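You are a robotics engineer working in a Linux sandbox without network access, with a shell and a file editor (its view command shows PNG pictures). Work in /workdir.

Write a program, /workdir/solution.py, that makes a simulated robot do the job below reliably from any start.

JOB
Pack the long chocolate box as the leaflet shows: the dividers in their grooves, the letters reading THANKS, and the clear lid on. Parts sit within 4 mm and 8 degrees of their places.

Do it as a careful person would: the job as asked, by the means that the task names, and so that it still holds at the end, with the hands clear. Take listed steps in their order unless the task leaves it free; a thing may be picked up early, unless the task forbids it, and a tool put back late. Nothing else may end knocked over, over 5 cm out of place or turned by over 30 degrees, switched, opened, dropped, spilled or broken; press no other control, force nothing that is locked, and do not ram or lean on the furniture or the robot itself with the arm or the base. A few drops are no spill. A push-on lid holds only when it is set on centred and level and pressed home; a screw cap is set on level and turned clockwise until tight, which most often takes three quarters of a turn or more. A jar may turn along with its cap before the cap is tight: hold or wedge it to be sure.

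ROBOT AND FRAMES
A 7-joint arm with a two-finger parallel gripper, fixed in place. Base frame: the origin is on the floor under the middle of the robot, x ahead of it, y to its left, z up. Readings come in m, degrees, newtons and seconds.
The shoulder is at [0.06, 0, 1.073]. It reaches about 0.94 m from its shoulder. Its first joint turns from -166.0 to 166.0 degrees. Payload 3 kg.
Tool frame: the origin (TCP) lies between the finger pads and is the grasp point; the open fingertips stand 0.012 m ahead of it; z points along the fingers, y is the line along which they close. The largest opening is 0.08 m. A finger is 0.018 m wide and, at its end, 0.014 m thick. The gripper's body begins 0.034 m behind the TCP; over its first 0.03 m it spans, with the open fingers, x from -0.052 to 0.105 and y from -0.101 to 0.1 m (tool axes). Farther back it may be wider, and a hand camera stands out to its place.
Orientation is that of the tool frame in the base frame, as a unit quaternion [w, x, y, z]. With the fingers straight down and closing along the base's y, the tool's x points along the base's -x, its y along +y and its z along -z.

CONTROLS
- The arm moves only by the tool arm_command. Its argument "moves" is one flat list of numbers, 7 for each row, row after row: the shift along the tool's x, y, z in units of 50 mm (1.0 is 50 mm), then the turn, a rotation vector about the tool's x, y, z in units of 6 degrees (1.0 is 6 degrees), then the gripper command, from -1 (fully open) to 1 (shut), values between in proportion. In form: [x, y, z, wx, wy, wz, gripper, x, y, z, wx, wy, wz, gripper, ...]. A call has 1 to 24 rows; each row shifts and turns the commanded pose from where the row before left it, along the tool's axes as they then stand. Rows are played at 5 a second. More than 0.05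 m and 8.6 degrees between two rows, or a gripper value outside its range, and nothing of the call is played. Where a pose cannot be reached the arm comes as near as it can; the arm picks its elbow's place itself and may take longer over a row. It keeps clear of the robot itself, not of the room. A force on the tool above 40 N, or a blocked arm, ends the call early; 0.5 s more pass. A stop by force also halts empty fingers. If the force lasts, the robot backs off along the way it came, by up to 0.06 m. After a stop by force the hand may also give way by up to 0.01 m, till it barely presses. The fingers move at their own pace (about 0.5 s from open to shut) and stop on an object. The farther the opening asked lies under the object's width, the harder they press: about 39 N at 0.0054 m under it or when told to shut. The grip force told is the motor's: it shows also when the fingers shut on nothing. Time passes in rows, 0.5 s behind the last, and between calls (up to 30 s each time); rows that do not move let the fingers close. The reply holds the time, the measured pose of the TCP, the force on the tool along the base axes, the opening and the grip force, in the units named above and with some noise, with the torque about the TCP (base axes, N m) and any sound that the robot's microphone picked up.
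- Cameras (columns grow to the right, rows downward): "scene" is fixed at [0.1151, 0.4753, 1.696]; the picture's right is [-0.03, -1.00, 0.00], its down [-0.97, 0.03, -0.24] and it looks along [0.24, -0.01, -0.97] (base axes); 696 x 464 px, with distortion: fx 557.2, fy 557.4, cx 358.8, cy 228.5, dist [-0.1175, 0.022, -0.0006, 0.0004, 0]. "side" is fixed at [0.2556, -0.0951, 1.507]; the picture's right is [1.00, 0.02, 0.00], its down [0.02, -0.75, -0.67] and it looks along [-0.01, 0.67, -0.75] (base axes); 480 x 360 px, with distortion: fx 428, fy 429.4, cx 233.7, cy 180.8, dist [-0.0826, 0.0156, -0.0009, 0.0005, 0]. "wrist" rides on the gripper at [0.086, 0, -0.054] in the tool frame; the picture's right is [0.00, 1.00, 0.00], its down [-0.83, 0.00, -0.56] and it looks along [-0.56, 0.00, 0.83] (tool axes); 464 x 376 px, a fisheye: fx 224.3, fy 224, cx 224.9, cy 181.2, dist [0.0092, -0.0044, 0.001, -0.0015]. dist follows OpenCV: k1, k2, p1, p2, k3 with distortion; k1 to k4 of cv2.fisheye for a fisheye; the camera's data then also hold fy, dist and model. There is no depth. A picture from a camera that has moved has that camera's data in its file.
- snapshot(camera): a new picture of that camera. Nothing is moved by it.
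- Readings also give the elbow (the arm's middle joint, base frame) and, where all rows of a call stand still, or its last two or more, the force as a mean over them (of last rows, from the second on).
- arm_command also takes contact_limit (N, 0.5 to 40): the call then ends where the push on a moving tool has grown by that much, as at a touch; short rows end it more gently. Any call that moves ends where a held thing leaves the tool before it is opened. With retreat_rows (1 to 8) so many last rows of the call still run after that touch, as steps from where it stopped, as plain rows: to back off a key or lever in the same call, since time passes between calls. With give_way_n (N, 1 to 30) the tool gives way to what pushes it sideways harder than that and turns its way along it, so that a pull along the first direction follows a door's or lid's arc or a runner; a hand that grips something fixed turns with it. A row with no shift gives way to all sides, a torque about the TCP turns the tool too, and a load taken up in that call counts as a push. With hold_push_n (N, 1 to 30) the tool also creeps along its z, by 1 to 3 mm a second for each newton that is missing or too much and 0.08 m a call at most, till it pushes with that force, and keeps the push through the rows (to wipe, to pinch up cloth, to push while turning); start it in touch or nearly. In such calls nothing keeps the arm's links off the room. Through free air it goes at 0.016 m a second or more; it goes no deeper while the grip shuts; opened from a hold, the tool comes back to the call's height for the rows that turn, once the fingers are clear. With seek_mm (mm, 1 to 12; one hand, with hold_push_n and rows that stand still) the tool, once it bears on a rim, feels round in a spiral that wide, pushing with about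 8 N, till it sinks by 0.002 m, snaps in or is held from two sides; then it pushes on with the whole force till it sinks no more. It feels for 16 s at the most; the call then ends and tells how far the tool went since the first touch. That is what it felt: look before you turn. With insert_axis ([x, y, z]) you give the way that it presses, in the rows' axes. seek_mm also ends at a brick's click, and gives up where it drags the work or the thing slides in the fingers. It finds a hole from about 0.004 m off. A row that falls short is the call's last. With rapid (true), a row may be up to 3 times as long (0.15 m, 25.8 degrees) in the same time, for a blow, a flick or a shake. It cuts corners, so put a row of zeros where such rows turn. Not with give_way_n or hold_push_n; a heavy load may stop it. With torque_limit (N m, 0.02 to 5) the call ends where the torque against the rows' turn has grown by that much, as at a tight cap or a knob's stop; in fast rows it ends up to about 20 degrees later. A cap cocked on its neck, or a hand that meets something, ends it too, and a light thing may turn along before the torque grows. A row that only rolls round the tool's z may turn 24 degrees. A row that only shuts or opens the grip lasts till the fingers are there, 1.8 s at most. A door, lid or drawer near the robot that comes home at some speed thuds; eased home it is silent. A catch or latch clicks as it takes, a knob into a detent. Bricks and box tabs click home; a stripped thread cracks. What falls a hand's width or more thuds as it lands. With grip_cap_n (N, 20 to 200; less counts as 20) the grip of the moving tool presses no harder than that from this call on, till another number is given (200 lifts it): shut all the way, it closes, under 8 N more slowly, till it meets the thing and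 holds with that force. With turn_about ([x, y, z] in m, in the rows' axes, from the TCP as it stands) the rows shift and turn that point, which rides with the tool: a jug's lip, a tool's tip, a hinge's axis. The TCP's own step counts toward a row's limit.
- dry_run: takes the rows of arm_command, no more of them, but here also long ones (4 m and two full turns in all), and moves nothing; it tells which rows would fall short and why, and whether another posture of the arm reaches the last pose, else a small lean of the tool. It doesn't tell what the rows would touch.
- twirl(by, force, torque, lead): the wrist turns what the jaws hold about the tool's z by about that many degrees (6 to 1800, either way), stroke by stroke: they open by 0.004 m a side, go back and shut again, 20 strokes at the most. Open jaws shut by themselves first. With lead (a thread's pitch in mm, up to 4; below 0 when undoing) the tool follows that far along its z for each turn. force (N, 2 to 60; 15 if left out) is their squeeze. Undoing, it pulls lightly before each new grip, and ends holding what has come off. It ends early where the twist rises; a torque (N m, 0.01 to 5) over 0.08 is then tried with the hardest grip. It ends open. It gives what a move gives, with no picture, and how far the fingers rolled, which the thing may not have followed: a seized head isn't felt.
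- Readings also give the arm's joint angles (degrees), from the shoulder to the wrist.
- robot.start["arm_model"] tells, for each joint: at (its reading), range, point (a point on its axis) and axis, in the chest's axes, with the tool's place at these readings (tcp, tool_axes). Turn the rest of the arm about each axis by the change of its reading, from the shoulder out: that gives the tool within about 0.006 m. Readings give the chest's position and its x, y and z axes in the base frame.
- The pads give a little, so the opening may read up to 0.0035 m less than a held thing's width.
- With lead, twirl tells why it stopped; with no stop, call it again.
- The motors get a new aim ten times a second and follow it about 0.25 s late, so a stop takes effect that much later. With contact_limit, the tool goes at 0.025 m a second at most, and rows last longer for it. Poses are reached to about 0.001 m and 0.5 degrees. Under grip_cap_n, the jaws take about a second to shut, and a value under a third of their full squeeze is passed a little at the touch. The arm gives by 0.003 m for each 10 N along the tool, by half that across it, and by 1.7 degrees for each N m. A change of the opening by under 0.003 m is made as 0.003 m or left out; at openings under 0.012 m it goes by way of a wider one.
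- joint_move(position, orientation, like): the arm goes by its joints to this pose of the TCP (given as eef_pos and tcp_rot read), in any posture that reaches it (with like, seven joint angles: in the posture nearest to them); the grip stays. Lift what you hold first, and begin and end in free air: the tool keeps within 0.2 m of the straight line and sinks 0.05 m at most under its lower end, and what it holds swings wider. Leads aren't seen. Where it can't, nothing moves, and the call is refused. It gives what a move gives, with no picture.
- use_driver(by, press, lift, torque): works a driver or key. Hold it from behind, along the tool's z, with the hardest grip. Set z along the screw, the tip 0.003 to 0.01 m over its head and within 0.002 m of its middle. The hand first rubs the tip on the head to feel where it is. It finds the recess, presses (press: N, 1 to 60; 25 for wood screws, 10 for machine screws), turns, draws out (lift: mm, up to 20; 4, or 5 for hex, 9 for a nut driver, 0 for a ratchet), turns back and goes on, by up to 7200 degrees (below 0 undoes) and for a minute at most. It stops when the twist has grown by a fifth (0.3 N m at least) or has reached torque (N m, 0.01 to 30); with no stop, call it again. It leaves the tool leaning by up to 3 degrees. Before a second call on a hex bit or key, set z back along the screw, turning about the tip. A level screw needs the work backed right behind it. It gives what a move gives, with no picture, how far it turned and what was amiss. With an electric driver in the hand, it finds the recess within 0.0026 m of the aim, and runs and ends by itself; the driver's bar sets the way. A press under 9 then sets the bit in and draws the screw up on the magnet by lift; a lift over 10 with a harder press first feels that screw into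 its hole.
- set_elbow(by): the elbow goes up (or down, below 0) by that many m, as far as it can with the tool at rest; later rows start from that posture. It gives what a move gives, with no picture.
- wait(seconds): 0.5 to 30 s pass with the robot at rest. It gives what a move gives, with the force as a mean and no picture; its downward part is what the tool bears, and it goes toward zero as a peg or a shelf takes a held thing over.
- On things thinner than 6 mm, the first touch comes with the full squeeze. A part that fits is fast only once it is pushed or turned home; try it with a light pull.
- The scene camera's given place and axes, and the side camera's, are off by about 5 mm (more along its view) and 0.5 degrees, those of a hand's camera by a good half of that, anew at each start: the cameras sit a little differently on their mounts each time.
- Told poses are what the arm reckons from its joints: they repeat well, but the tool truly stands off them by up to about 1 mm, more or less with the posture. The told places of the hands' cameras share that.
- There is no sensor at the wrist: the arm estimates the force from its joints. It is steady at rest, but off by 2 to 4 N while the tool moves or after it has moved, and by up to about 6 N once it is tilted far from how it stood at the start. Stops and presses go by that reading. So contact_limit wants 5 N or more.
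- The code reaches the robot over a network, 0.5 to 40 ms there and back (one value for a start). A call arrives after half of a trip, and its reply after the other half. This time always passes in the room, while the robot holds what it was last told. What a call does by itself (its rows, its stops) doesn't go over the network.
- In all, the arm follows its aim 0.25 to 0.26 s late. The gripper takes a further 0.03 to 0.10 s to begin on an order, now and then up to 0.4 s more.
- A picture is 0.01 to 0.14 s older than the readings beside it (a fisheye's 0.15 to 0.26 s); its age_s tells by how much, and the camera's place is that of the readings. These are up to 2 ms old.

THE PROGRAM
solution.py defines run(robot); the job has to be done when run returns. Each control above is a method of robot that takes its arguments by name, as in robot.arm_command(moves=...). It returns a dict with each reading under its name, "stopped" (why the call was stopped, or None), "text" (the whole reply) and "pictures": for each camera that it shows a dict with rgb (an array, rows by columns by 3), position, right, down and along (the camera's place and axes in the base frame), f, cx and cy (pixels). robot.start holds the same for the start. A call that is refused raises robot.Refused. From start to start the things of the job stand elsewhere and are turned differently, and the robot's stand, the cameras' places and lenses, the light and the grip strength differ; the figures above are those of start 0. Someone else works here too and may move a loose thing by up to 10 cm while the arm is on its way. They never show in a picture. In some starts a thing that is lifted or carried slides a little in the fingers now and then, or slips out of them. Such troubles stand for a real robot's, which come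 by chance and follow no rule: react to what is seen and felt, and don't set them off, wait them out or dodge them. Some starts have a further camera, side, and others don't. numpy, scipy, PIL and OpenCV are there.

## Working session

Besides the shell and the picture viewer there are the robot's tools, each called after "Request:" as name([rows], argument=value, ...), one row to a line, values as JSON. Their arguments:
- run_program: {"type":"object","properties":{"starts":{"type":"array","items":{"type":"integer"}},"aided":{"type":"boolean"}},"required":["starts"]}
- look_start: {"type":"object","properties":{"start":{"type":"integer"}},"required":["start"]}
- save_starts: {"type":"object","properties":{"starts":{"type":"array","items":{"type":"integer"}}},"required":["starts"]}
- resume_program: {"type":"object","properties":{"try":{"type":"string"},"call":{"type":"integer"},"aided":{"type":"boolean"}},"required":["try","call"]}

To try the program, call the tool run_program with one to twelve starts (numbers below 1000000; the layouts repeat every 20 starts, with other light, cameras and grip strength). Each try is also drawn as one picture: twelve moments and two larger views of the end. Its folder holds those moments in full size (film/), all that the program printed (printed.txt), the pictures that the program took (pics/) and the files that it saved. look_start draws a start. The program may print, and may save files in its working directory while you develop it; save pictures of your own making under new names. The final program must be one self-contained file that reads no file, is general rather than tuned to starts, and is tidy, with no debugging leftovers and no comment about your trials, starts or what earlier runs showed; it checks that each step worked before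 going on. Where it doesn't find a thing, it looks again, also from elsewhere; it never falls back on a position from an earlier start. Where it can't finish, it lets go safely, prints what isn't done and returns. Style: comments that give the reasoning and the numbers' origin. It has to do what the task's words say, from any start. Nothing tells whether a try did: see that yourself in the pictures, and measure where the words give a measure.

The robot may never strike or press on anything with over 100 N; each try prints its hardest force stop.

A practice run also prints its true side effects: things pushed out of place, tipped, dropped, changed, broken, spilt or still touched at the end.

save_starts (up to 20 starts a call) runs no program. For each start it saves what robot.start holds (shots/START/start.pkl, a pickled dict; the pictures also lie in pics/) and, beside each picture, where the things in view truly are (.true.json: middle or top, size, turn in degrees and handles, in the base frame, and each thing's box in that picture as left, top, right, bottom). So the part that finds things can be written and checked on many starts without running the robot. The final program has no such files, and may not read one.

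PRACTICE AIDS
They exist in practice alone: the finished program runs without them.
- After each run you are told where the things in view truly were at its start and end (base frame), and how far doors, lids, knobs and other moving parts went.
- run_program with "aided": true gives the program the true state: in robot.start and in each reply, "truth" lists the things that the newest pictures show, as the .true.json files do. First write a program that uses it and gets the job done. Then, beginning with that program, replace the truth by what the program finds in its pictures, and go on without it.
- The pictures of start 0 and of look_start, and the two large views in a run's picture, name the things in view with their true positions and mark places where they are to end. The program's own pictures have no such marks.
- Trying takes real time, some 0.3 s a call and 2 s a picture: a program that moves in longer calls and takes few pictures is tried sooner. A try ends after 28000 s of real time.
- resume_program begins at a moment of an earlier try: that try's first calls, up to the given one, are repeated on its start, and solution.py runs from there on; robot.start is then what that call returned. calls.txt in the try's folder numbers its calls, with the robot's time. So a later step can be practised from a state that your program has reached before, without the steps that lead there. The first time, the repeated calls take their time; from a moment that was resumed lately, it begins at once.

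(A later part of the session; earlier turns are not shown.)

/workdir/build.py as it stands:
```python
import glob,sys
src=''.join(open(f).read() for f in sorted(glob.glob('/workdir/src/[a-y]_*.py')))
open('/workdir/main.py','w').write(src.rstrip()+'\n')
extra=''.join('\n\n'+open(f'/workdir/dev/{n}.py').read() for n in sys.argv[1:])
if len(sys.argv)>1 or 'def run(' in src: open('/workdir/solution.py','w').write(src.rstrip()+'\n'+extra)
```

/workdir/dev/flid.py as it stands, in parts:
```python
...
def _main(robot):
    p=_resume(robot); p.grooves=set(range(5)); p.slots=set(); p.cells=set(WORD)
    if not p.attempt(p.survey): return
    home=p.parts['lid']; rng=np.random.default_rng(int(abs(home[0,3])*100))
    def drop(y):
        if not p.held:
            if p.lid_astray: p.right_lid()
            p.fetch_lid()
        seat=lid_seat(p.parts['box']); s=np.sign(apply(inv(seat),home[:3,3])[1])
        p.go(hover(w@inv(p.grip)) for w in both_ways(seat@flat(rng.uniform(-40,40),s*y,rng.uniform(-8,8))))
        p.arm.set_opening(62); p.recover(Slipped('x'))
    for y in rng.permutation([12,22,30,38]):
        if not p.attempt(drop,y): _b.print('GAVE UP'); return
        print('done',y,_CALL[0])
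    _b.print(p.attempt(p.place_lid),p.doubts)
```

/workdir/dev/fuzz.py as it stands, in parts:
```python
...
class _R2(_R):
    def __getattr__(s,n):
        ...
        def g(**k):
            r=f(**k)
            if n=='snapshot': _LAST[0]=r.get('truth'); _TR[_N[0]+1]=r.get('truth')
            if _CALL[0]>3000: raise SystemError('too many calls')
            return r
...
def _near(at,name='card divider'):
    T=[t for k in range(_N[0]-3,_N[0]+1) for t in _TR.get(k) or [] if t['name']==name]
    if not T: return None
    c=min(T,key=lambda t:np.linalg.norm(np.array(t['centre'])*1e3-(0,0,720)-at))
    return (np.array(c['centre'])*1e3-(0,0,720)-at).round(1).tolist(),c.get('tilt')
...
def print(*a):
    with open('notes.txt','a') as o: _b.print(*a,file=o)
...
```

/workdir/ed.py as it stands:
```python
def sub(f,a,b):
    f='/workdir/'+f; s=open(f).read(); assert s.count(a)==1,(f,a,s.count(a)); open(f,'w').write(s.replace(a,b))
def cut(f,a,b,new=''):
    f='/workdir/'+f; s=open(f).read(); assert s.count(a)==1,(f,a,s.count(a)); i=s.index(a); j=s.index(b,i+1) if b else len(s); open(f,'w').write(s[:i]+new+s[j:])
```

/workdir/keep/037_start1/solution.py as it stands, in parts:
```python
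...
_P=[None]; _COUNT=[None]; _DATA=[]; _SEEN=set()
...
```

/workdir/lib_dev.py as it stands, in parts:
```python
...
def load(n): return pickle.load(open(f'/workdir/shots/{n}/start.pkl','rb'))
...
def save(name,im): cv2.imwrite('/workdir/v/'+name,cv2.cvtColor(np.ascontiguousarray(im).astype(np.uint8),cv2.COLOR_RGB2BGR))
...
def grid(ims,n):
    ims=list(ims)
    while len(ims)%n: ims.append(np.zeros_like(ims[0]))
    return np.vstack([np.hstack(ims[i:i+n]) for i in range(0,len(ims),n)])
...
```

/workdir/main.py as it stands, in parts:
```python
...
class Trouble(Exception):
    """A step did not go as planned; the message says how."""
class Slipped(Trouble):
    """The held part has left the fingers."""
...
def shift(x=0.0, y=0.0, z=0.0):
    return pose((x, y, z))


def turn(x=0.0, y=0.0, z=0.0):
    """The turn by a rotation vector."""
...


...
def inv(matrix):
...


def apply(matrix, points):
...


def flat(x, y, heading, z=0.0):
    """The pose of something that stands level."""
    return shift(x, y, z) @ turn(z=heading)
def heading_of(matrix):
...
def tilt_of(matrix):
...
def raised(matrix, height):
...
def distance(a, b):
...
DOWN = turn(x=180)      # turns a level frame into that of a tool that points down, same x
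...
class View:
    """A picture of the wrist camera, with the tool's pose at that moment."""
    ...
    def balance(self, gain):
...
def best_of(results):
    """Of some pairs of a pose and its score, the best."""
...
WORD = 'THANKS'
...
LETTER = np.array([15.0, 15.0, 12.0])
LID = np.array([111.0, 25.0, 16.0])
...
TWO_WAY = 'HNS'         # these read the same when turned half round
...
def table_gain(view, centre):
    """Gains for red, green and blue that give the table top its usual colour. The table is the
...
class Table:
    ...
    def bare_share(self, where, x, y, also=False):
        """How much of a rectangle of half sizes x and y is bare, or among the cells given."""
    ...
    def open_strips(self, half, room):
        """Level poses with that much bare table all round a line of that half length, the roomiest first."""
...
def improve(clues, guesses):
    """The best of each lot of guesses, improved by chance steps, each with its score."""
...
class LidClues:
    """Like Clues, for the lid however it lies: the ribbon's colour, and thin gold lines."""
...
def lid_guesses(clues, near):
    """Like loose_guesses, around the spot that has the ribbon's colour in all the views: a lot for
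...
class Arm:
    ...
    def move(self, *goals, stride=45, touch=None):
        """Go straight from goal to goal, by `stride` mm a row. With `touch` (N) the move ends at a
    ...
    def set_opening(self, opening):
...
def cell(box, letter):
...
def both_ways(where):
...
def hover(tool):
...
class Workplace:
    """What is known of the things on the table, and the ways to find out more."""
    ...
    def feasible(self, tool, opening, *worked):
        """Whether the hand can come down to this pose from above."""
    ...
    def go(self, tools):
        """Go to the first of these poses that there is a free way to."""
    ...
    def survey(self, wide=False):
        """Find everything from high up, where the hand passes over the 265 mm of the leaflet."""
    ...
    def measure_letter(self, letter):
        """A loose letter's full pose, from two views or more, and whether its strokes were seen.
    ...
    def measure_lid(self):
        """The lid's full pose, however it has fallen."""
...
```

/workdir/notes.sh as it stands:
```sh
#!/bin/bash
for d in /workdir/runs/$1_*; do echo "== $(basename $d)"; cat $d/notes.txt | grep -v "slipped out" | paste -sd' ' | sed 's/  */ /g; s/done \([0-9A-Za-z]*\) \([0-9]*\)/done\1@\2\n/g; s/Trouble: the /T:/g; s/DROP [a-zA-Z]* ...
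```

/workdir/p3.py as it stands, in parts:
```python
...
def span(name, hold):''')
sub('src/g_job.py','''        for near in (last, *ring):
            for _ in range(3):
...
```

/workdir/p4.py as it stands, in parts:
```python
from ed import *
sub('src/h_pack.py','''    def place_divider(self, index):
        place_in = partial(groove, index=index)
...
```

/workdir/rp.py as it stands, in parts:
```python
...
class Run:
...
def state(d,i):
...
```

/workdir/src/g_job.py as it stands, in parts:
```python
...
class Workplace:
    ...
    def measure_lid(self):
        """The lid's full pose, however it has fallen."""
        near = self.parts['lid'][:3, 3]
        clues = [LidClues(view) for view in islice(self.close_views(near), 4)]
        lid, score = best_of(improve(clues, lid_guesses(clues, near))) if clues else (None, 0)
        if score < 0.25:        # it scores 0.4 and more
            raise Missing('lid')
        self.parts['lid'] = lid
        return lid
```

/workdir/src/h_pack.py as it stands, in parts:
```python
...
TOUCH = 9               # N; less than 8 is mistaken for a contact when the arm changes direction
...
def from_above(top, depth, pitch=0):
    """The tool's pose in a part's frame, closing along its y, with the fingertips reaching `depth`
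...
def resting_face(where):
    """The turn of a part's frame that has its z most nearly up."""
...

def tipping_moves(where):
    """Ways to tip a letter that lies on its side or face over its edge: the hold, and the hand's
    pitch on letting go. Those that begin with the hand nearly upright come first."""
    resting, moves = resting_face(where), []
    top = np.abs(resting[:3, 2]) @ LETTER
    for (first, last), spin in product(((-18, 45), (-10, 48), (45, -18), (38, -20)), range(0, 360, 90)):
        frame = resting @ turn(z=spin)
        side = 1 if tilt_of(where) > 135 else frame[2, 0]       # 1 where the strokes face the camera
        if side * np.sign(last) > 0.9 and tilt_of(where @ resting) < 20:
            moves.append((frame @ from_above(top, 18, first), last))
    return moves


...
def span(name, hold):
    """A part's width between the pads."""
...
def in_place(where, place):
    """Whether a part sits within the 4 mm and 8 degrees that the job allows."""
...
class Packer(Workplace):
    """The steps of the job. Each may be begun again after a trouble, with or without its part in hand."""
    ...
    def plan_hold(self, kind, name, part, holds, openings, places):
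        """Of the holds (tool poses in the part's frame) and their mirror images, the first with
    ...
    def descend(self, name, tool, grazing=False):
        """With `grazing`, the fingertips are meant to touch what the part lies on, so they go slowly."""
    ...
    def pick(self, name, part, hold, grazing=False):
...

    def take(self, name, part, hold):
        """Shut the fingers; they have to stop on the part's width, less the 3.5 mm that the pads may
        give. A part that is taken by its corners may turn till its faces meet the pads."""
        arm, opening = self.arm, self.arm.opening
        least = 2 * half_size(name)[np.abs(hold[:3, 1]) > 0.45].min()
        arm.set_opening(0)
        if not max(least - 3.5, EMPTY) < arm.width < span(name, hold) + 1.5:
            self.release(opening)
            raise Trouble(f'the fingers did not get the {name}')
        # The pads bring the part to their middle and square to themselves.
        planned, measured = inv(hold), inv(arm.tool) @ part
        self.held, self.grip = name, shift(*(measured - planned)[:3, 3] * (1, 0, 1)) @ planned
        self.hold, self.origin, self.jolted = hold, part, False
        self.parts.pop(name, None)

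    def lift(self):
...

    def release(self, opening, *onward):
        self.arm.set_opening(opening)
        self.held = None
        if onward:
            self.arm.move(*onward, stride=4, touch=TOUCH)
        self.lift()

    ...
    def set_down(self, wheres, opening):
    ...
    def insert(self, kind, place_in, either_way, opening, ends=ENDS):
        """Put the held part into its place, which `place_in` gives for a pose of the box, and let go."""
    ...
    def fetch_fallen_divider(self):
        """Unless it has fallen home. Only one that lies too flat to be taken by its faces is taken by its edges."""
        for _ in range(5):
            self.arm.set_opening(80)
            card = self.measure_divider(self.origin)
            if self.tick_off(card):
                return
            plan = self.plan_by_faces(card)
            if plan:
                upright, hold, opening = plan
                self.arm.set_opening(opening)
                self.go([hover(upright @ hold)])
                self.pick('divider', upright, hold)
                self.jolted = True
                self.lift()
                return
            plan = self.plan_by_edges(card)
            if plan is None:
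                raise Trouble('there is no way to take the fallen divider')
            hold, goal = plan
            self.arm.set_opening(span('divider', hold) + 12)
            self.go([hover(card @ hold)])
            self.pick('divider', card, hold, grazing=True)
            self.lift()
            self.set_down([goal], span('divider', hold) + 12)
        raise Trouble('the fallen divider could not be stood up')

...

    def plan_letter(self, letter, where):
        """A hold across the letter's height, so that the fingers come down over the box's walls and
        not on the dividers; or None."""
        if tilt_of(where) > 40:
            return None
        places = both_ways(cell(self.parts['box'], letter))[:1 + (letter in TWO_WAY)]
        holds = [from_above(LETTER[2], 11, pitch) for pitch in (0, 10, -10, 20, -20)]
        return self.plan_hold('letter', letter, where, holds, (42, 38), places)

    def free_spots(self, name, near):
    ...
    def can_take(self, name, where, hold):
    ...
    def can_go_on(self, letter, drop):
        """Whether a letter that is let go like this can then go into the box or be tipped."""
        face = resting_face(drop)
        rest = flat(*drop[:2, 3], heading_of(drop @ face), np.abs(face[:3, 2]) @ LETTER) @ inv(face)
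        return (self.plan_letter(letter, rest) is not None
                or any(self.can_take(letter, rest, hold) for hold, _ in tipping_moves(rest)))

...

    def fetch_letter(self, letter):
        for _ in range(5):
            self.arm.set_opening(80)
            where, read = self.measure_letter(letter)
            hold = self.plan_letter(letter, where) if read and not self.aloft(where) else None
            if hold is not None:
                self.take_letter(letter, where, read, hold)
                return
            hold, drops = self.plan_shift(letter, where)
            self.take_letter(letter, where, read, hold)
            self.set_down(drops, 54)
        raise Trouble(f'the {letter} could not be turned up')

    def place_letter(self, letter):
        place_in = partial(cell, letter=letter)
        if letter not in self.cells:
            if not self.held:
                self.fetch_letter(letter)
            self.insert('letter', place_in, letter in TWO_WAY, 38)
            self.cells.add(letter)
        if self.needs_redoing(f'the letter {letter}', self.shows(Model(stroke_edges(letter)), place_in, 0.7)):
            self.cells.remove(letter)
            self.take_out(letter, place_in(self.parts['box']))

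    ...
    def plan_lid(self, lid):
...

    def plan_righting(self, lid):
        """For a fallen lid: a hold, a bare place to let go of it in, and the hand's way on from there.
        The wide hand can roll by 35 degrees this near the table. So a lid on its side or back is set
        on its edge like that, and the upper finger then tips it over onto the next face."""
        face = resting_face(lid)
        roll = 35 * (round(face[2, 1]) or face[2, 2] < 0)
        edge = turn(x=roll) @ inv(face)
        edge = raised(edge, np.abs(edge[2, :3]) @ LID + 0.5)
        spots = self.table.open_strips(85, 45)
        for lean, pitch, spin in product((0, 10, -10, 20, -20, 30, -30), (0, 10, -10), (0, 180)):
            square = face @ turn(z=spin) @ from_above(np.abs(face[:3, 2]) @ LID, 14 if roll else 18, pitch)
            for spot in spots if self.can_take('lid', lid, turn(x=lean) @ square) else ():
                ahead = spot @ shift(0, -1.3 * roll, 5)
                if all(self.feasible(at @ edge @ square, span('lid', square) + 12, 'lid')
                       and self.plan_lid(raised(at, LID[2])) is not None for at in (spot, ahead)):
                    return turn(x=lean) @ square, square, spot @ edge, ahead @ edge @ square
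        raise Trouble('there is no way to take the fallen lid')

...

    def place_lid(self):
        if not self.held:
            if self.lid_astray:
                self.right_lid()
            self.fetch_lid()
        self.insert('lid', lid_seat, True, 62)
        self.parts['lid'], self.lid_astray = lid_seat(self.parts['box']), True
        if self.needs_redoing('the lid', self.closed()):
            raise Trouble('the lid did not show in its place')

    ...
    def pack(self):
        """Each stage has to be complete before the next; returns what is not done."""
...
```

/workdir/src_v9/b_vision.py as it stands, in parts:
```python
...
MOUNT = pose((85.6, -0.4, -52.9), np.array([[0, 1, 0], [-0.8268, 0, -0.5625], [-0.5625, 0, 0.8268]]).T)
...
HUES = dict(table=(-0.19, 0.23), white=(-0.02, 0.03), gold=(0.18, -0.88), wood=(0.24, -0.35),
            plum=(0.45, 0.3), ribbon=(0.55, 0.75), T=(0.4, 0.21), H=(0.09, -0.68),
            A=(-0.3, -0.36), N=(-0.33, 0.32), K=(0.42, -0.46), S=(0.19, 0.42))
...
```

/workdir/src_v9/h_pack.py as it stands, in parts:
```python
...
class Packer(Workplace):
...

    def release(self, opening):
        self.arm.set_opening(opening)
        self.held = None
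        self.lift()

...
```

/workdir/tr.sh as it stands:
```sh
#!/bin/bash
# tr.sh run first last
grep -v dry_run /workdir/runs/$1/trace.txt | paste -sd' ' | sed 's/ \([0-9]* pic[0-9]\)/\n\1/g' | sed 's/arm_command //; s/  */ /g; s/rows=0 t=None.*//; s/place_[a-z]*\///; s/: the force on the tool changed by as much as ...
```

```bash
cd /workdir && cat > t.py <<'E'
from ed import *
f='src/h_pack.py'
sub(f,'''def tipping_moves(where):''','''def at_rest(where, half):
    """The pose of a part of these half sizes once it has settled on the table."""
    face = resting_face(where)
    return flat(*where[:2, 3], heading_of(where @ face), np.abs(face[:3, 2]) @ half) @ inv(face)


def tipping_moves(where):''')
sub(f,'''        face = resting_face(drop)
        rest = flat(*drop[:2, 3], heading_of(drop @ face), np.abs(face[:3, 2]) @ LETTER) @ inv(face)
''','''        rest = at_rest(drop, LETTER)
''')
sub(f,'''    def release(self, opening, *onward):
        self.arm.set_opening(opening)
        self.held = None
        if onward:
            self.arm.move(*onward, stride=4, touch=TOUCH)
''','''    def release(self, opening):
        self.arm.set_opening(opening)
        self.held = None
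''')
cut(f,'    def plan_righting(self, lid):','    def place_lid(self):','''    def plan_roll(self, lid):
        """For a lid on its back or side: the arc on which the fingertips, pressed onto an upper edge,
        roll it onto its next face; or None. It topples at 68 degrees from its back, 41 from its side."""
        width, radius = np.abs(resting_face(lid)[:3, 1:3].T) @ LID * (1, 2) - (0, 1.5)
        angles = np.radians(np.linspace(0, 72 if tilt_of(lid) > 135 else 47, 9))
        for pitch, side, spin in product((0, -10, -17), (90, -90), (0, 180)):
            edge = flat(*lid[:2, 3], heading_of(lid) + side) @ shift(width)
            hand = turn(z=spin) @ DOWN @ turn(y=pitch) @ shift(z=-12)
            arc = [edge @ shift(2 + radius * np.sin(angle), 0, radius * np.cos(angle)) for angle in angles]
            way = [point @ hand for point in (*arc, arc[-1] @ shift(12))]
            if (edge[:3, 0] @ lid[:3, 2] < 0.5 and self.table.bare_share(edge @ shift(20), 18, LID[0]) > 0.8
                    and all(self.feasible(tool, 50, 'lid') for tool in way)):
                return way
        return None

    def plan_lid_shift(self, lid):
        """A hold on a fallen lid, with the hand aslant if need be; the grip that the pads make of
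        it; and a pose to set it down in, where there is most room."""
        face = resting_face(lid)
        top, strips = np.abs(face[:3, 2]) @ LID, self.table.open_strips(85, 45)
        for lean, pitch, spin in product((0, 10, -10, 20, -20, 30, -30), (0, 10, -10), (0, 180)):
            square = face @ turn(z=spin) @ from_above(top, 16, pitch)
            for strip in strips if self.can_take('lid', lid, turn(x=lean) @ square) else ():
                goal = raised(strip, top + 1) @ inv(face)
                if self.can_take('lid', goal, square) and self.plan_lid(raised(strip, LID[2])) is not None:
                    return turn(x=lean) @ square, inv(square), goal
        raise Trouble('there is no way to take the fallen lid')

    def right_lid(self):
        """Stand a lid that has fallen, or sits askew on the box, on the table again."""
        for _ in range(6):
            self.arm.set_opening(80)
            lid = self.measure_lid()
            rest = at_rest(lid, LID)
            lying = tilt_of(lid @ inv(rest)) < 4 and lid[2, 3] < rest[2, 3] + 4
            if lying and tilt_of(lid) < 45:
                self.parts['lid'], self.lid_astray = rest, False
                return
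            self.survey()
            lid = self.parts['lid'] = rest if lying else lid
            way = lying and self.plan_roll(lid)
            if way:
                self.arm.set_opening(50)
                self.go([hover(way[0])])
                self.descend('lid', raised(way[0], 4))
                self.arm.move(*way, stride=2, touch=2 * TOUCH)
                self.lift()
            else:
                hold, grip, goal = self.plan_lid_shift(lid)
                self.go_and_pick('lid', lid, hold, span('lid', hold) + 12)
                self.grip = grip
                self.set_down([goal], span('lid', hold) + 12)
        raise Trouble('the lid could not be turned up')

''')
sub(f,'''    def take(self, name, part, hold):''','''    def go_and_pick(self, name, part, hold, opening, grazing=False):
        self.arm.set_opening(opening)
        self.go([hover(part @ hold)])
        self.pick(name, part, hold, grazing)
        self.lift()

    def take(self, name, part, hold):''')
sub(f,'''            self.arm.set_opening(span('divider', hold) + 12)
            self.go([hover(card @ hold)])
            self.pick('divider', card, hold, grazing=True)
            self.lift()
''','''            self.go_and_pick('divider', card, hold, span('divider', hold) + 12, grazing=True)
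''')
sub(f,'''                upright, hold, opening = plan
                self.arm.set_opening(opening)
                self.go([hover(upright @ hold)])
                self.pick('divider', upright, hold)
                self.jolted = True
                self.lift()
''','''                self.go_and_pick('divider', *plan)
                self.jolted = True
''')
sub('dev/flid.py',"    home=p.parts['lid'];","    globals()['_LIM']=900\n    home=p.parts['lid'];")
sub('dev/fuzz.py',"_CALL[0]>3000","_CALL[0]>_LIM")
sub('dev/fuzz.py',"_TR={}","_TR={}; _LIM=3000")
E
python t.py; python build.py log fuzz flid; python -c "import main"
```

```text
(no output)
```

Request:
resume_program(try="037_start7", call=562, aided=true)

```text
start 7: the program ran to its end; ended at 1499 s after 735 calls; force stops 0; side effects: none; picture: runs/043_start7/film.png
truly, at the start (base frame, m): long chocolate box middle [0.354, 0.545, 0.729], turned -58.0 degrees; card divider middle [0.182, 0.682, 0.743], turned -58.0 degrees; card divider middle [0.213, 0.701, 0.743], turned -58.0 degrees; card divider middle [0.243, 0.72, 0.743], turned -58.0 degrees; card divider middle [0.274, 0.739, 0.743], turned -58.0 degrees; card divider middle [0.304, 0.759, 0.743], turned -58.0 degrees; pink letter chocolate middle [0.225, 0.43, 0.732], turned -144.0 degrees; yellow letter chocolate middle [0.535, 0.49, 0.732], turned 102.0 degrees; green letter chocolate middle [0.338, 0.428, 0.732], turned -175.0 degrees; blue letter chocolate middle [0.528, 0.334, 0.74], turned -166.0 degrees; orange letter chocolate middle [0.219, 0.518, 0.732], turned 149.0 degrees; purple letter chocolate middle [0.301, 0.385, 0.732], turned 110.0 degrees; clear chocolate box lid middle [0.434,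 0.622, 0.736], turned -44.0 degrees; setting board middle [0.469, 0.323, 0.724], turned -40.0 degrees; divider rack middle [0.243, 0.72, 0.729], turned -58.0 degrees
truly, at the end (base frame, m): long chocolate box middle [0.357, 0.546, 0.729], turned -58.0 degrees; card divider middle [0.32, 0.607, 0.737], turned -148.0 degrees; card divider middle [0.338, 0.576, 0.737], turned -148.0 degrees; card divider middle [0.357, 0.546, 0.737], turned -148.0 degrees; card divider middle [0.375, 0.515, 0.737], turned -148.0 degrees; card divider middle [0.394, 0.485, 0.737], turned -148.0 degrees; pink letter chocolate middle [0.31, 0.62, 0.736], turned -58.0 degrees; yellow letter chocolate middle [0.328, 0.59, 0.736], turned -58.0 degrees; green letter chocolate middle [0.347, 0.561, 0.736], turned -58.0 degrees; blue letter chocolate middle [0.367, 0.532, 0.736], turned -59.0 degrees; orange letter chocolate middle [0.384, 0.499, 0.736], turned -59.0 degrees; purple letter chocolate middle [0.402, 0.469, 0.736], turned 121.0 degrees; clear chocolate box lid middle [-0.03, 0.78, 0.745], turned 105.0 degrees; divider rack middle [0.243, 0.722, 0.729], turned -58.0 degrees; peach wrapping sheet middle [-0.28, 0.562, 0.62], its own corners [[-0.456, 0.562, 0.62], [-0.279, 0.385, 0.62], [-0.103, 0.562, 0.62], [-0.28, 0.739, 0.62]], 100% lying open; top small-parts cabinet drawer middle [-0.221, 0.504, 0.537], slid to 0.0 (shut 0.0, open 0.315)
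truly, parts that move: top small-parts cabinet drawer slides from 0 (shut) to 315 (open) mm: 0 at the start, 0 to 0 on the way, 0 at the end; second small-parts cabinet drawer slides from 0 (shut) to 315 (open) mm: 0 at the start, 0 to 0 on the way, 0 at the end
GAVE UP
```

Request:
resume_program(try="037_start5", call=546, aided=true)

```text
start 5: the program ran to its end; ended at 1349 s after 569 calls; force stops 0; side effects: none; picture: runs/044_start5/film.png
truly, at the start (base frame, m): long chocolate box middle [0.394, -0.182, 0.729], turned -65.0 degrees; card divider middle [0.523, -0.041, 0.743], turned -149.0 degrees; card divider middle [0.541, -0.072, 0.743], turned -149.0 degrees; card divider middle [0.56, -0.102, 0.743], turned -149.0 degrees; card divider middle [0.579, -0.133, 0.743], turned -149.0 degrees; card divider middle [0.598, -0.164, 0.743], turned -149.0 degrees; pink letter chocolate middle [0.151, -0.29, 0.732], turned -153.0 degrees; yellow letter chocolate middle [0.177, -0.229, 0.732], turned -4.0 degrees; green letter chocolate middle [0.271, -0.244, 0.732], turned 60.0 degrees; blue letter chocolate middle [0.381, -0.494, 0.732], turned -7.0 degrees; orange letter chocolate middle [0.217, -0.464, 0.736], turned -140.0 degrees; purple letter chocolate middle [0.395, -0.327, 0.732], turned 138.0 degrees; clear chocolate box lid middle [0.505, -0.32, 0.736], turned -131.0 degrees; setting board middle [0.257, -0.391, 0.724], turned -134.0 degrees; sealed wafer carton middle [0.059, -0.719, 0.791], turned -149.0 degrees; chocolate leaflet middle [0.618, -0.443, 0.853], turned -135.0 degrees
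truly, at the end (base frame, m): long chocolate box middle [0.4, -0.182, 0.729], turned -65.0 degrees; card divider middle [0.37, -0.117, 0.737], turned -155.0 degrees; card divider middle [0.385, -0.15, 0.737], turned -156.0 degrees; card divider middle [0.4, -0.182, 0.737], turned -155.0 degrees; card divider middle [0.414, -0.215, 0.737], turned -155.0 degrees; card divider middle [0.429, -0.247, 0.737], turned -156.0 degrees; pink letter chocolate middle [0.362, -0.102, 0.736], turned -67.0 degrees; yellow letter chocolate middle [0.378, -0.134, 0.736], turned 115.0 degrees; green letter chocolate middle [0.392, -0.167, 0.736], turned -66.0 degrees; blue letter chocolate middle [0.407, -0.199, 0.736], turned -65.0 degrees; orange letter chocolate middle [0.422, -0.231, 0.736], turned -65.0 degrees; purple letter chocolate middle [0.436, -0.263, 0.736], turned 114.0 degrees; clear chocolate box lid middle [0.399, -0.182, 0.74], turned 115.0 degrees; divider rack middle [0.561, -0.101, 0.729], turned -147.0 degrees; chocolate leaflet middle [0.618, -0.443, 0.853], turned -135.0 degrees; setting board middle [0.257, -0.391, 0.724], turned -134.0 degrees
True set()
```

```bash
cd /workdir && ./notes.sh 043 | cut -c1-1500; ./notes.sh 044 | cut -c1-1500
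```

```text
== 043_start7
done30@55
 lid [18 58 25] 90 pic 16 @68 ([0.9, -1.5, -0.1], 90) lid [-383 -202 25] 90 pic 23 @104 ([1.5, -0.8, -0.3], 90) lid [-381 -206 17] 1 pic 30 @135 ([0.7, -0.7, -1.0], 0) done38@148
 lid [-31 105 15] 180 pic 35 @161 ([-0.4, -2.2, 1.4], 180) lid [-30 69 25] 90 pic 42 @192 ([-0.1, -1.8, 0.2], 90) lid [-410 -209 25] 90 pic 49 @228 ([0.8, -0.5, -0.4], 90) lid [-409 -215 15] 0 pic 56 @259 ([1.0, -2.0, 0.9], 0) done12@272
 lid [-28 89 15] 180 pic 61 @285 ([0.5, -1.6, 0.5], 180) lid [-392 -174 15] 180 pic 68 @321 ([-0.3, 0.3, 1.0], 180) T:lid is not to be seen T:lid is not to be seen T:lid is not to be seen T:lid is not to be seen T:lid is not to be seen T:lid is not to be seen T:lid is not to be seen T:lid is not to be seen T:lid is not to be seen T:lid is not to be seen.
== 044_start5
done38@55
 lid [27 96 15] 179 pic 16 @68 ([0.0, 0.2, 1.5], 180) lid [-60 419 14] 180 pic 23 @105 ([-0.9, 0.7, 1.9], 180) lid [-67 385 24] 90 pic 30 @136 ([0.0, -0.6, 1.2], 90) lid [-67 377 15] 0 pic 37 @167 ([-0.2, 0.2, 0.9], 0) done12@181
 lid [-21 103 16] 180 pic 42 @194 ([-0.2, 0.5, 0.1], 180) lid [-58 418 13] 178 pic 49 @231 ([0.5, -0.4, 2.5], 180) lid [-64 383 23] 90 pic 56 @263 ([-0.3, 0.0, 1.9], 90) lid [-65 374 16] 1 pic 63 @294 ([0.3, -0.0, 0.5], 0) done30@308
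 lid [-31 96 14] 180 pic 68 @321 ([-1.0, 0.1, 1.7], 180) lid [-60 419 14] 180 pic 75 @357 ([-0.3, 0.8, 2.3], 180) lid [-66 384 24] 90 pic 82 @388 ([0.1, -0.6, 1.4], 90) lid [-70 375 14] 0 pic 89 @419 ([0.3, -0.7, 1.6], 0) done22@433
 lid [ 21 100 17] 179 pic 94 @446 ([0.6, -0.2, -0.7], 180) lid [-59 418 14] 180 pic 101 @483 ([1.0, -0.7, 1.6], 180) lid [-65 385 24] 90 pic 108 @515 ([0.1, -1.3, 1.3], 90) lid [-63 379 14] 0 pic 115 @546 ([-0.5, 0.1, 2.1], 0)
```

```bash
cd /workdir && cat > t.py <<'E'
from rp import *
r=Run('043_start7'); p=state('043_start7',-1)
ims=[]
for ks in ((72,73,74,75),):
    V=[]
    for k in ks:
        v=View(r.P[k-1],80,p.mount,1); v.balance(table_gain(v,v.tool[:2,3])); V.append(v)
    C=[LidClues(v) for v in V]; near=np.array([-10,780,16])
    R=improve(C,lid_guesses(C,near)); l,s=best_of(R); print(l[:3,3],tilt_of(l),s)
    ims+=[v.rgb.clip(0,255).astype(np.uint8) for v in V]+[(np.dstack([c.layers.clip(0,1),c.layers[...,1]])*255).astype(np.uint8) for c in C]
save('a.png',grid(ims,4))
E
python t.py; ./tr.sh 043_start7 336 365 | cut -c1-150
```

```text
[-30.27318034 781.36350769  24.95497521] 89.96209325371339 0.18320720791154746
336 pic71 drop/right_lid/descend/_fplay/g rows=3 t=1069.0 p=[-0.0232, 0.7816, 0.79] f=[1.9, 1.3, -1.7] w=0.0498 J5=[-2.0, 60.1] miss [ 0.5 -0. 0.5 0. 
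337 pic71 drop/right_lid/descend/_fplay/g rows=6 t=1070.7 p=[-0.0231, 0.7818, 0.7661] f=[1.0, 1.7, -1.0] w=0.0498 J5=[-2.1, 59.2] miss [ 0.3 0.2 0.4 0
338 pic71 drop/right_lid/_fplay/g rows=24 t=1076.0 p=[-0.0503, 0.7747, 0.7449] f=[0.2, 1.8, -0.6] w=0.0498 J5=[-2.0, 57.4] 
339 pic71 drop/right_lid/_fplay/g rows=10 t=1078.5 p=[-0.0628, 0.7707, 0.7414] f=[1.1, 1.0, -2.0] w=0.0498 J5=[-2.1, 56.7] miss [ 0.5 -0.3 0. -0. 0.2 
340 pic71 drop/right_lid/lift/_fplay/g rows=5 t=1080.0 p=[-0.063, 0.7714, 0.7949] f=[1.1, 1.6, -0.9] w=0.0498 J5=[-2.1, 58.8] miss [ 0. 0.7 0.1 -0.1 -
341 pic71 drop/right_lid/set_opening/_fplay/g rows=2 t=1081.1 p=[-0.063, 0.7714, 0.795] f=[1.1, 1.5, -0.9] w=0.0798 J5=[-2.1, 58.8] 
343 pic71 drop/right_lid/_fml/measure_lid/close_views/look_from/go/_fplay/g rows=7 t=1083.2 p=[0.0781, 0.7846, 0.8099] f=[0.3, 1.4, -0.9] w=0.0798 J5=
344 pic72 snapshot drop/right_lid/_fml/measure_lid/close_views/look_from/g 
346 pic72 drop/right_lid/_fml/measure_lid/close_views/look_from/go/_fplay/g rows=3 t=1084.4 p=[0.0281, 0.7427, 0.8098] f=[2.3, 1.0, -1.3] w=0.0798 J5=
347 pic73 snapshot drop/right_lid/_fml/measure_lid/close_views/look_from/g 
349 pic73 drop/right_lid/_fml/measure_lid/close_views/look_from/go/_fplay/g rows=10 t=1087.0 p=[0.0542, 0.7779, 0.8099] f=[0.9, 2.4, -1.3] w=0.0798 J5
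350 pic74 snapshot drop/right_lid/_fml/measure_lid/close_views/look_from/g 
352 pic74 drop/right_lid/_fml/measure_lid/close_views/look_from/go/_fplay/g rows=5 t=1088.5 p=[-0.0454, 0.7704, 0.8097] f=[1.3, 2.2, -1.0] w=0.0798 J5
353 pic75 snapshot drop/right_lid/_fml/measure_lid/close_views/look_from/g 
355 pic75 recover/search/look_from/go/_fplay/g rows=19 t=1097.7 p=[0.0212, 0.7968, 0.9175] f=[0.8, 1.1, -0.7] w=0.0798 J5=[-36.0, 67.8] miss [-0.3 -0.
356 pic76 snapshot recover/search/look_from/g 
358 pic76 recover/search/look_from/go/_fplay/g rows=24 t=1103.0 p=[-0.0257, 0.7296, 0.9065] f=[1.4, 2.4, -2.0] w=0.0798 J5=[-8.8, 58.4] 
359 pic76 recover/search/look_from/go/_fplay/g rows=1 t=1103.8 p=[-0.0261, 0.7294, 0.9066] f=[1.0, 2.2, -2.1] w=0.0798 J5=[-8.8, 58.5] miss [-0.1 0.2 
360 pic77 snapshot recover/search/look_from/g 
361 pic77 recover/search/survey/_fplay/g rows=2 t=1105.2 p=[-0.0261, 0.7294, 0.9065] f=[1.0, 2.2, -2.2] w=0.0798 J5=[-8.8, 58.5] miss [ 0. -0. 0.1 0. 
363 pic77 recover/search/survey/look_from/go/_fplay/g rows=13 t=1108.3 p=[0.1302, 0.4565, 1.0301] f=[0.0, 2.3, -2.2] w=0.0798 J5=[5.9, 70.8] miss [ 0.
364 pic78 snapshot recover/search/survey/look_from/g 
```

View /workdir/v/a.png

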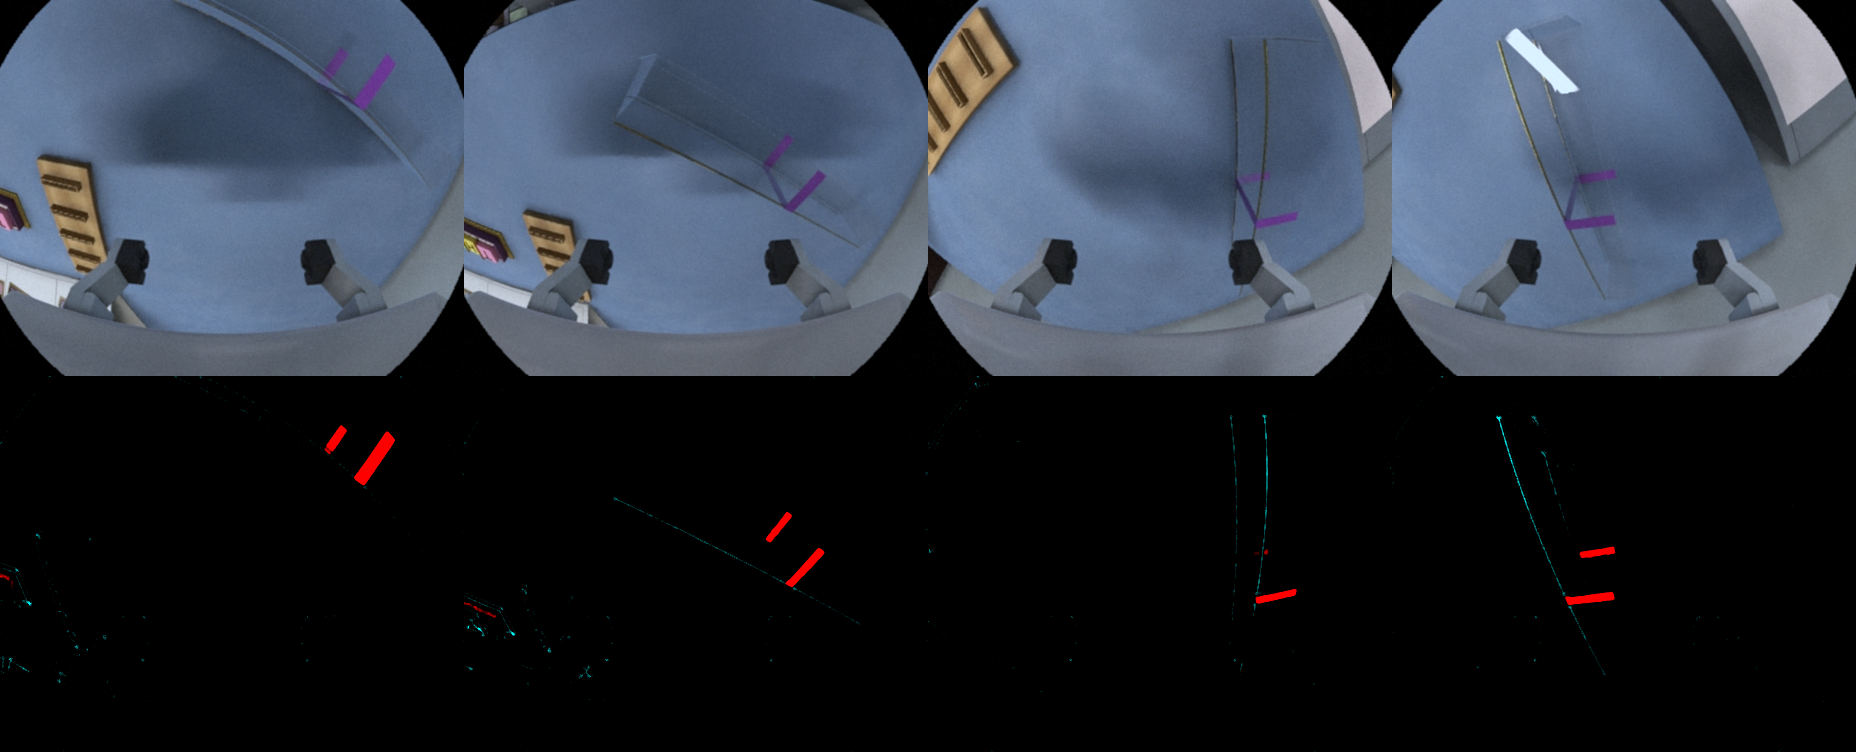

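```bash
cd /workdir && cat > t.py <<'E'
from rp import *
import pickle
for d in ('037_start7','037_start5','037_start8','037_start14'):
    r=Run(d); D=pickle.load(open(r.d+'/data.pkl','rb')); out=[]
    for e in D[:5]:
        if 'card' not in e: continue
        V=[]
        for k in range(e['first'],e['first']+4):
            v=View(r.P[k-1],80,e['mount'],1); v.balance(table_gain(v,v.tool[:2,3])); V.append(v)
        C=[LidClues(v) for v in V]; l,s=best_of(improve(C,lid_guesses(C,e['card'][:3,3]))); out.append((round(float(s),2),round(distance(l,e['parts']['lid'])),round(tilt_of(l))))
    print(d,out)
r=Run('043_start7'); v=View(r.P[73],80,MOUNT,1); v.balance(table_gain(v,v.tool[:2,3]))
print([v.hue[y,x].round(2) for x,y in ((316,195),(330,177),(350,219),(200,100))],HUES)
E
python t.py; grep -n "def hue" -B1 -A6 src/b_vision.py; grep -n "def pics" -A10 lib_dev.py
```

```text
037_start7 [(-0.16, 150, 140)]
037_start5 [(-0.14, 124, 150), (-0.06, 58, 119)]
037_start8 [(-0.15, 127, 137), (-0.01, 82, 83), (0.02, 68, 112)]
037_start14 [(0.33, 5, 0), (-0.15, 194, 119), (-0.1, 162, 174), (-0.1, 265, 113), (-0.14, 144, 175)]
[array([0.06, 0.53], dtype=float32), array([0.24, 0.57], dtype=float32), array([0.54, 0.84], dtype=float32), array([-0.18,  0.21], dtype=float32)] {'table': (-0.19, 0.23), 'white': (-0.02, 0.03), 'gold': (0.18, -0.88), 'wood': (0.24, -0.35), 'plum': (0.45, 0.3), 'ribbon': (0.55, 0.75), 'T': (0.4, 0.21), 'H': (0.09, -0.68), 'A': (-0.3, -0.36), 'N': (-0.33, 0.32), 'K': (0.42, -0.46), 'S': (0.19, 0.42)}
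14:def pics(d,cam='wrist'):
15-    out=[]
16-    for f in sorted(glob.glob(f'{d}/pics/*_{cam}.json'),key=lambda f:int(os.path.basename(f).split('_')[0])):
17-        p=json.load(open(f)); p={k:(np.array(v) if isinstance(v,list) else v) for k,v in p.items()}
18-        p['rgb']=cv2.imread(f[:-4]+'png')[...,::-1].copy(); p['n']=int(os.path.basename(f).split('_')[0]); out.append(p)
19-    return out
20-def alltruth(n):
21-    d={}
22-    for k in (n%20,n%20+20,n%20+40):
23-        for c in ('scene','side','wrist'):
24-            for t in truth(k,c):
```

```bash
cd /workdir && cat > t.py <<'E'
from ed import *
sub('src/g_job.py',"if score < 0.25:        # it scores 0.4 and more","if score < 0.1:         # its ribbon alone gives 0.2, other violet things about 0")
sub('dev/flid.py',"[12,22,30,38]","[0,3,7,26]")
sub('dev/flid.py',"rng.uniform(-40,40),s*y,rng.uniform(-8,8)","rng.uniform(-2,2)*y,s*y,rng.uniform(-2,2)*y")
E
python t.py; python build.py log fuzz flid; rm -rf src_v10; cp -r src src_v10
```

```text
(no output)
```

Request:
resume_program(try="037_start14", call=515, aided=true)

```text
start 14: the program ran to its end; ended at 970 s after 275 calls; force stops 0; side effects: none; picture: runs/045_start14/film.png
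truly, at the start (base frame, m): long chocolate box middle [0.32, 0.639, 0.729], turned 123.0 degrees; card divider middle [0.103, 0.727, 0.743], turned -57.0 degrees; card divider middle [0.133, 0.747, 0.743], turned -57.0 degrees; card divider middle [0.163, 0.767, 0.743], turned -57.0 degrees; card divider middle [0.193, 0.786, 0.743], turned -57.0 degrees; card divider middle [0.223, 0.806, 0.743], turned -57.0 degrees; pink letter chocolate middle [0.611, 0.508, 0.732], turned 105.0 degrees; yellow letter chocolate middle [0.192, 0.58, 0.732], turned 107.0 degrees; green letter chocolate middle [0.39, 0.399, 0.739], turned -14.0 degrees; blue letter chocolate middle [0.25, 0.484, 0.732], turned -56.0 degrees; orange letter chocolate middle [0.304, 0.422, 0.732], turned -168.0 degrees; purple letter chocolate middle [0.475, 0.561, 0.732], turned -2.0 degrees; clear chocolate box lid middle [0.428, 0.698, 0.736], turned -46.0 degrees; divider rack middle [0.163, 0.767, 0.729], turned -57.0 degrees
truly, at the end (base frame, m): long chocolate box middle [0.333, 0.643, 0.729], turned 124.0 degrees; card divider middle [0.294, 0.703, 0.737], turned -145.0 degrees; card divider middle [0.314, 0.673, 0.737], turned 34.0 degrees; card divider middle [0.353, 0.614, 0.737], turned -146.0 degrees; card divider middle [0.373, 0.584, 0.737], turned -146.0 degrees; pink letter chocolate middle [0.284, 0.715, 0.736], turned -55.0 degrees; yellow letter chocolate middle [0.304, 0.687, 0.736], turned 124.0 degrees; green letter chocolate middle [0.323, 0.658, 0.736], turned -56.0 degrees; blue letter chocolate middle [0.344, 0.629, 0.736], turned -56.0 degrees; orange letter chocolate middle [0.363, 0.6, 0.736], turned -56.0 degrees; purple letter chocolate middle [0.384, 0.57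, 0.736], turned -56.0 degrees; clear chocolate box lid middle [0.333, 0.644, 0.74], turned -56.0 degrees; divider rack middle [0.162, 0.768, 0.729], turned -58.0 degrees; setting board middle [0.502, 0.439, 0.724], turned -45.0 degrees; chocolate leaflet middle [0.51, 0.82, 0.853], turned -44.0 degrees
truly, parts that move: top small-parts cabinet drawer slides from 0 (shut) to 315 (open) mm: 0 at the start, 0 to 0 on the way, 0 at the end
True set()
```

Request:
resume_program(try="037_start8", call=873, aided=true)

```text
start 8: the program ran to its end; ended at 1567 s after 392 calls; force stops 0; side effects: none; picture: runs/046_start8/film.png
truly, at the start (base frame, m): long chocolate box middle [0.735, 0.12, 0.729], turned -90.0 degrees; card divider middle [0.686, 0.36, 0.743], turned -100.0 degrees; card divider middle [0.722, 0.354, 0.743], turned -100.0 degrees; card divider middle [0.757, 0.347, 0.743], turned -100.0 degrees; card divider middle [0.793, 0.341, 0.743], turned -100.0 degrees; card divider middle [0.828, 0.335, 0.743], turned -100.0 degrees; pink letter chocolate middle [0.594, 0.125, 0.732], turned -167.0 degrees; yellow letter chocolate middle [0.658, 0.018, 0.732], turned -141.0 degrees; green letter chocolate middle [0.656, 0.158, 0.732], turned 71.0 degrees; blue letter chocolate middle [0.63, -0.107, 0.736], turned 114.0 degrees; orange letter chocolate middle [0.55, -0.025, 0.732], turned 123.0 degrees; purple letter chocolate middle [0.627, 0.216, 0.732], turned 113.0 degrees; clear chocolate box lid middle [0.812, 0.152, 0.736], turned -88.0 degrees
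truly, at the end (base frame, m): long chocolate box middle [0.739, 0.116, 0.729], turned -88.0 degrees; card divider middle [0.737, 0.188, 0.737], turned -178.0 degrees; card divider middle [0.738, 0.152, 0.737], turned -178.0 degrees; card divider middle [0.739, 0.116, 0.737], turned -178.0 degrees; card divider middle [0.74, 0.081, 0.737], turned -178.0 degrees; card divider middle [0.741, 0.045, 0.737], turned -178.0 degrees; pink letter chocolate middle [0.737, 0.205, 0.736], turned -88.0 degrees; yellow letter chocolate middle [0.739, 0.17, 0.736], turned -88.0 degrees; green letter chocolate middle [0.739, 0.134, 0.736], turned -88.0 degrees; blue letter chocolate middle [0.74, 0.099, 0.736], turned -88.0 degrees; orange letter chocolate middle [0.741, 0.063, 0.736], turned -88.0 degrees; purple letter chocolate middle [0.743, 0.028, 0.736], turned 92.0 degrees; clear chocolate box lid middle [0.739, 0.117, 0.74], turned 92.0 degrees; setting board middle [0.749, -0.097, 0.724], turned -87.0 degrees; divider rack middle [0.758, 0.349, 0.729], turned -99.0 degrees; chocolate leaflet middle [0.986, 0.181, 0.853], turned -91.0 degrees
truly, parts that move: top small-parts cabinet drawer slides from 0 (shut) to 315 (open) mm: 0 at the start, 0 to 0 on the way, 0 at the end
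True set()
```

```bash
cd /workdir && ./notes.sh 045 | cut -c1-1500; ./notes.sh 046 | cut -c1-1500
```

```text
== 045_start14
done26@55
 lid [19 41 37] 19 pic 16 @68 ([-0.5, -1.9, 2.9], 19) lid [ 8 -137 16] 0 pic 23 @104 ([-0.3, -0.8, -0.3], 0) done7@117
 lid [ 8 5 45] 1 pic 28 @130 ([0.2, -0.6, 0.8], 0) lid [ 6 -135 16] 0 pic 35 @166 ([0.5, -0.4, -0.0], 0) done0@179
 lid [-1 -0 20] 1 pic 40 @192 ([-0.2, -0.6, 0.4], 0) done3@205
 lid [ 4 0 26] 4 pic 45 @218 ([0.4, -0.3, 1.0], 4) lid [ 6 -119 16] 1 pic 52 @252 ([0.5, 0.1, 0.4], 0)
== 046_start8
done7@37
 lid [-20 92 18] 179 pic 12 @50 ([-0.5, -1.0, -2.2], 180) lid [-396 -28 18] 180 pic 19 @86 None lid [-400 -30 18] 179 pic 26 @118 None lid [-364 -23 27] 90 pic 33 @150 ([-0.5, -0.8, -2.5], 90) lid [-359 -22 18] 0 pic 40 @182 ([-1.3, -1.2, -1.9], 0) done0@196
 lid [ 0 -0 22] 0 pic 45 @209 ([-1.1, -0.4, -2.5], 0) lid [-438 -109 18] 0 pic 52 @245 ([-0.8, -1.7, -1.7], 0) done3@258
 lid [-0 0 22] 0 pic 57 @271 ([-0.4, -1.1, -2.4], 0) lid [-437 -112 17] 1 pic 64 @307 ([-1.4, -2.3, -1.4], 0) done26@320
 lid [44 42 33] 31 pic 69 @333 ([-1.1, -1.5, -1.8], 31) lid [-390 -30 19] 1 pic 76 @369 ([-0.5, 0.2, -3.4], 0)
```

```bash
cd /workdir && cat dev/fbox.py; cat > t.py <<'E'
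from ed import *
f='src/h_pack.py'
sub(f,'''        places = both_ways(cell(self.parts['box'], letter))[:1 + (letter in TWO_WAY)]
        holds = [from_above(LETTER[2], 11, pitch) for pitch in (0, 10, -10, 20, -20)]
        return self.plan_hold('letter', letter, where, holds, (42, 38), places)
''','''        holds = [from_above(LETTER[2], 11, pitch) for pitch in (0, 10, -10, 20, -20)]
        return self.plan_hold('letter', letter, where, holds, (42, 38), self.letter_places(letter))
''')
sub(f,'''    def plan_letter(self, letter, where):''','''    def letter_places(self, letter):
        return both_ways(cell(self.parts['box'], letter))[:1 + (letter in TWO_WAY)]

    def plan_letter(self, letter, where):''')
sub(f,'''    def fetch_letter(self, letter):
        for _ in range(5):
            self.arm.set_opening(80)
            where, read = self.measure_letter(letter)
''','''    def fetch_letter(self, letter):
        """Unless it has fallen home."""
        for _ in range(5):
            self.arm.set_opening(80)
            where, read = self.measure_letter(letter)
            if read and any(in_place(where, place) for place in self.letter_places(letter)):
                self.cells.add(letter)
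                del self.parts[letter]
                return
''')
sub(f,'''        if letter not in self.cells:
            if not self.held:
                self.fetch_letter(letter)
            self.insert(''','''        if letter not in self.cells and not self.held:
            self.fetch_letter(letter)
        if self.held:
            self.insert(''')
E
python t.py; cat > dev/flet.py <<'E'
_ins=Packer.insert
_RNG=[None]
def _fins(self,kind,place_in,*a):
    if _RNG[0] is None: _RNG[0]=np.random.default_rng(int(abs(self.parts['box'][0,3])*100))
    g=_RNG[0]
    if kind=='letter' and self.held not in _SEEN:
        _SEEN.add(self.held)
        if g.random()<0.6:
            k=g.choice([0.05,0.4,1,1])
            place=place_in(self.parts['box'])@flat(*(k*g.uniform(-1,1,3)*(45,35,25)))
            self.go(hover(w@inv(self.grip)) for w in both_ways(place))
            self.arm.set_opening(42); print('  DROP',self.held,'[] call',self.held,_CALL[0]); raise Slipped('slipped out')
    return _ins(self,kind,place_in,*a)
Packer.insert=_fins
_mlt=Workplace.measure_letter
_NAMES=dict(zip(WORD,'pink yellow green blue orange purple'.split()))
def _fmlt(self,l):
    w,r=_mlt(self,l)
    if l in _SEEN: print('  ',l,apply(inv(self.parts['box']),w[:3,3]).round(),round(tilt_of(w)),int(r),_near(w[:3,3],_NAMES[l]+' letter chocolate'),'p%d'%_N[0])
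    return w,r
Workplace.measure_letter=_fmlt
_at2=Packer.attempt
def _fat(self,action,*a):
    r=_at2(self,action,*a)
    if r and a and str(a[0]) in WORD: print('done',a[0],_CALL[0])
    return r
Packer.attempt=_fat
def _main(robot):
    p=_P[0]=Packer(robot); _b.print('UNDONE',p.pack())
E
python build.py log fuzz flet; python -c "import solution"
```

```text
_cg=Packer.check_grip
def _fcg(self,*a,**k):
    r=_cg(self,*a,**k)
    key=(self.held,len(self.slots))
    if key not in _SEEN and not k: _SEEN.add(key); _COUNT[0]=int(_RNG[0].integers(0,13))
    return r
Packer.check_grip=_fcg
_RNG=[None]
def _main(robot):
    p=_P[0]=Packer(robot); p.attempt(p.survey)
    _RNG[0]=np.random.default_rng(int(abs(p.parts['box'][0,3])*100))
    for k in range(5):
        if not p.attempt(p.place_divider,k): _b.print('GAVE UP',k); return
        print('done',k,_CALL[0])
```

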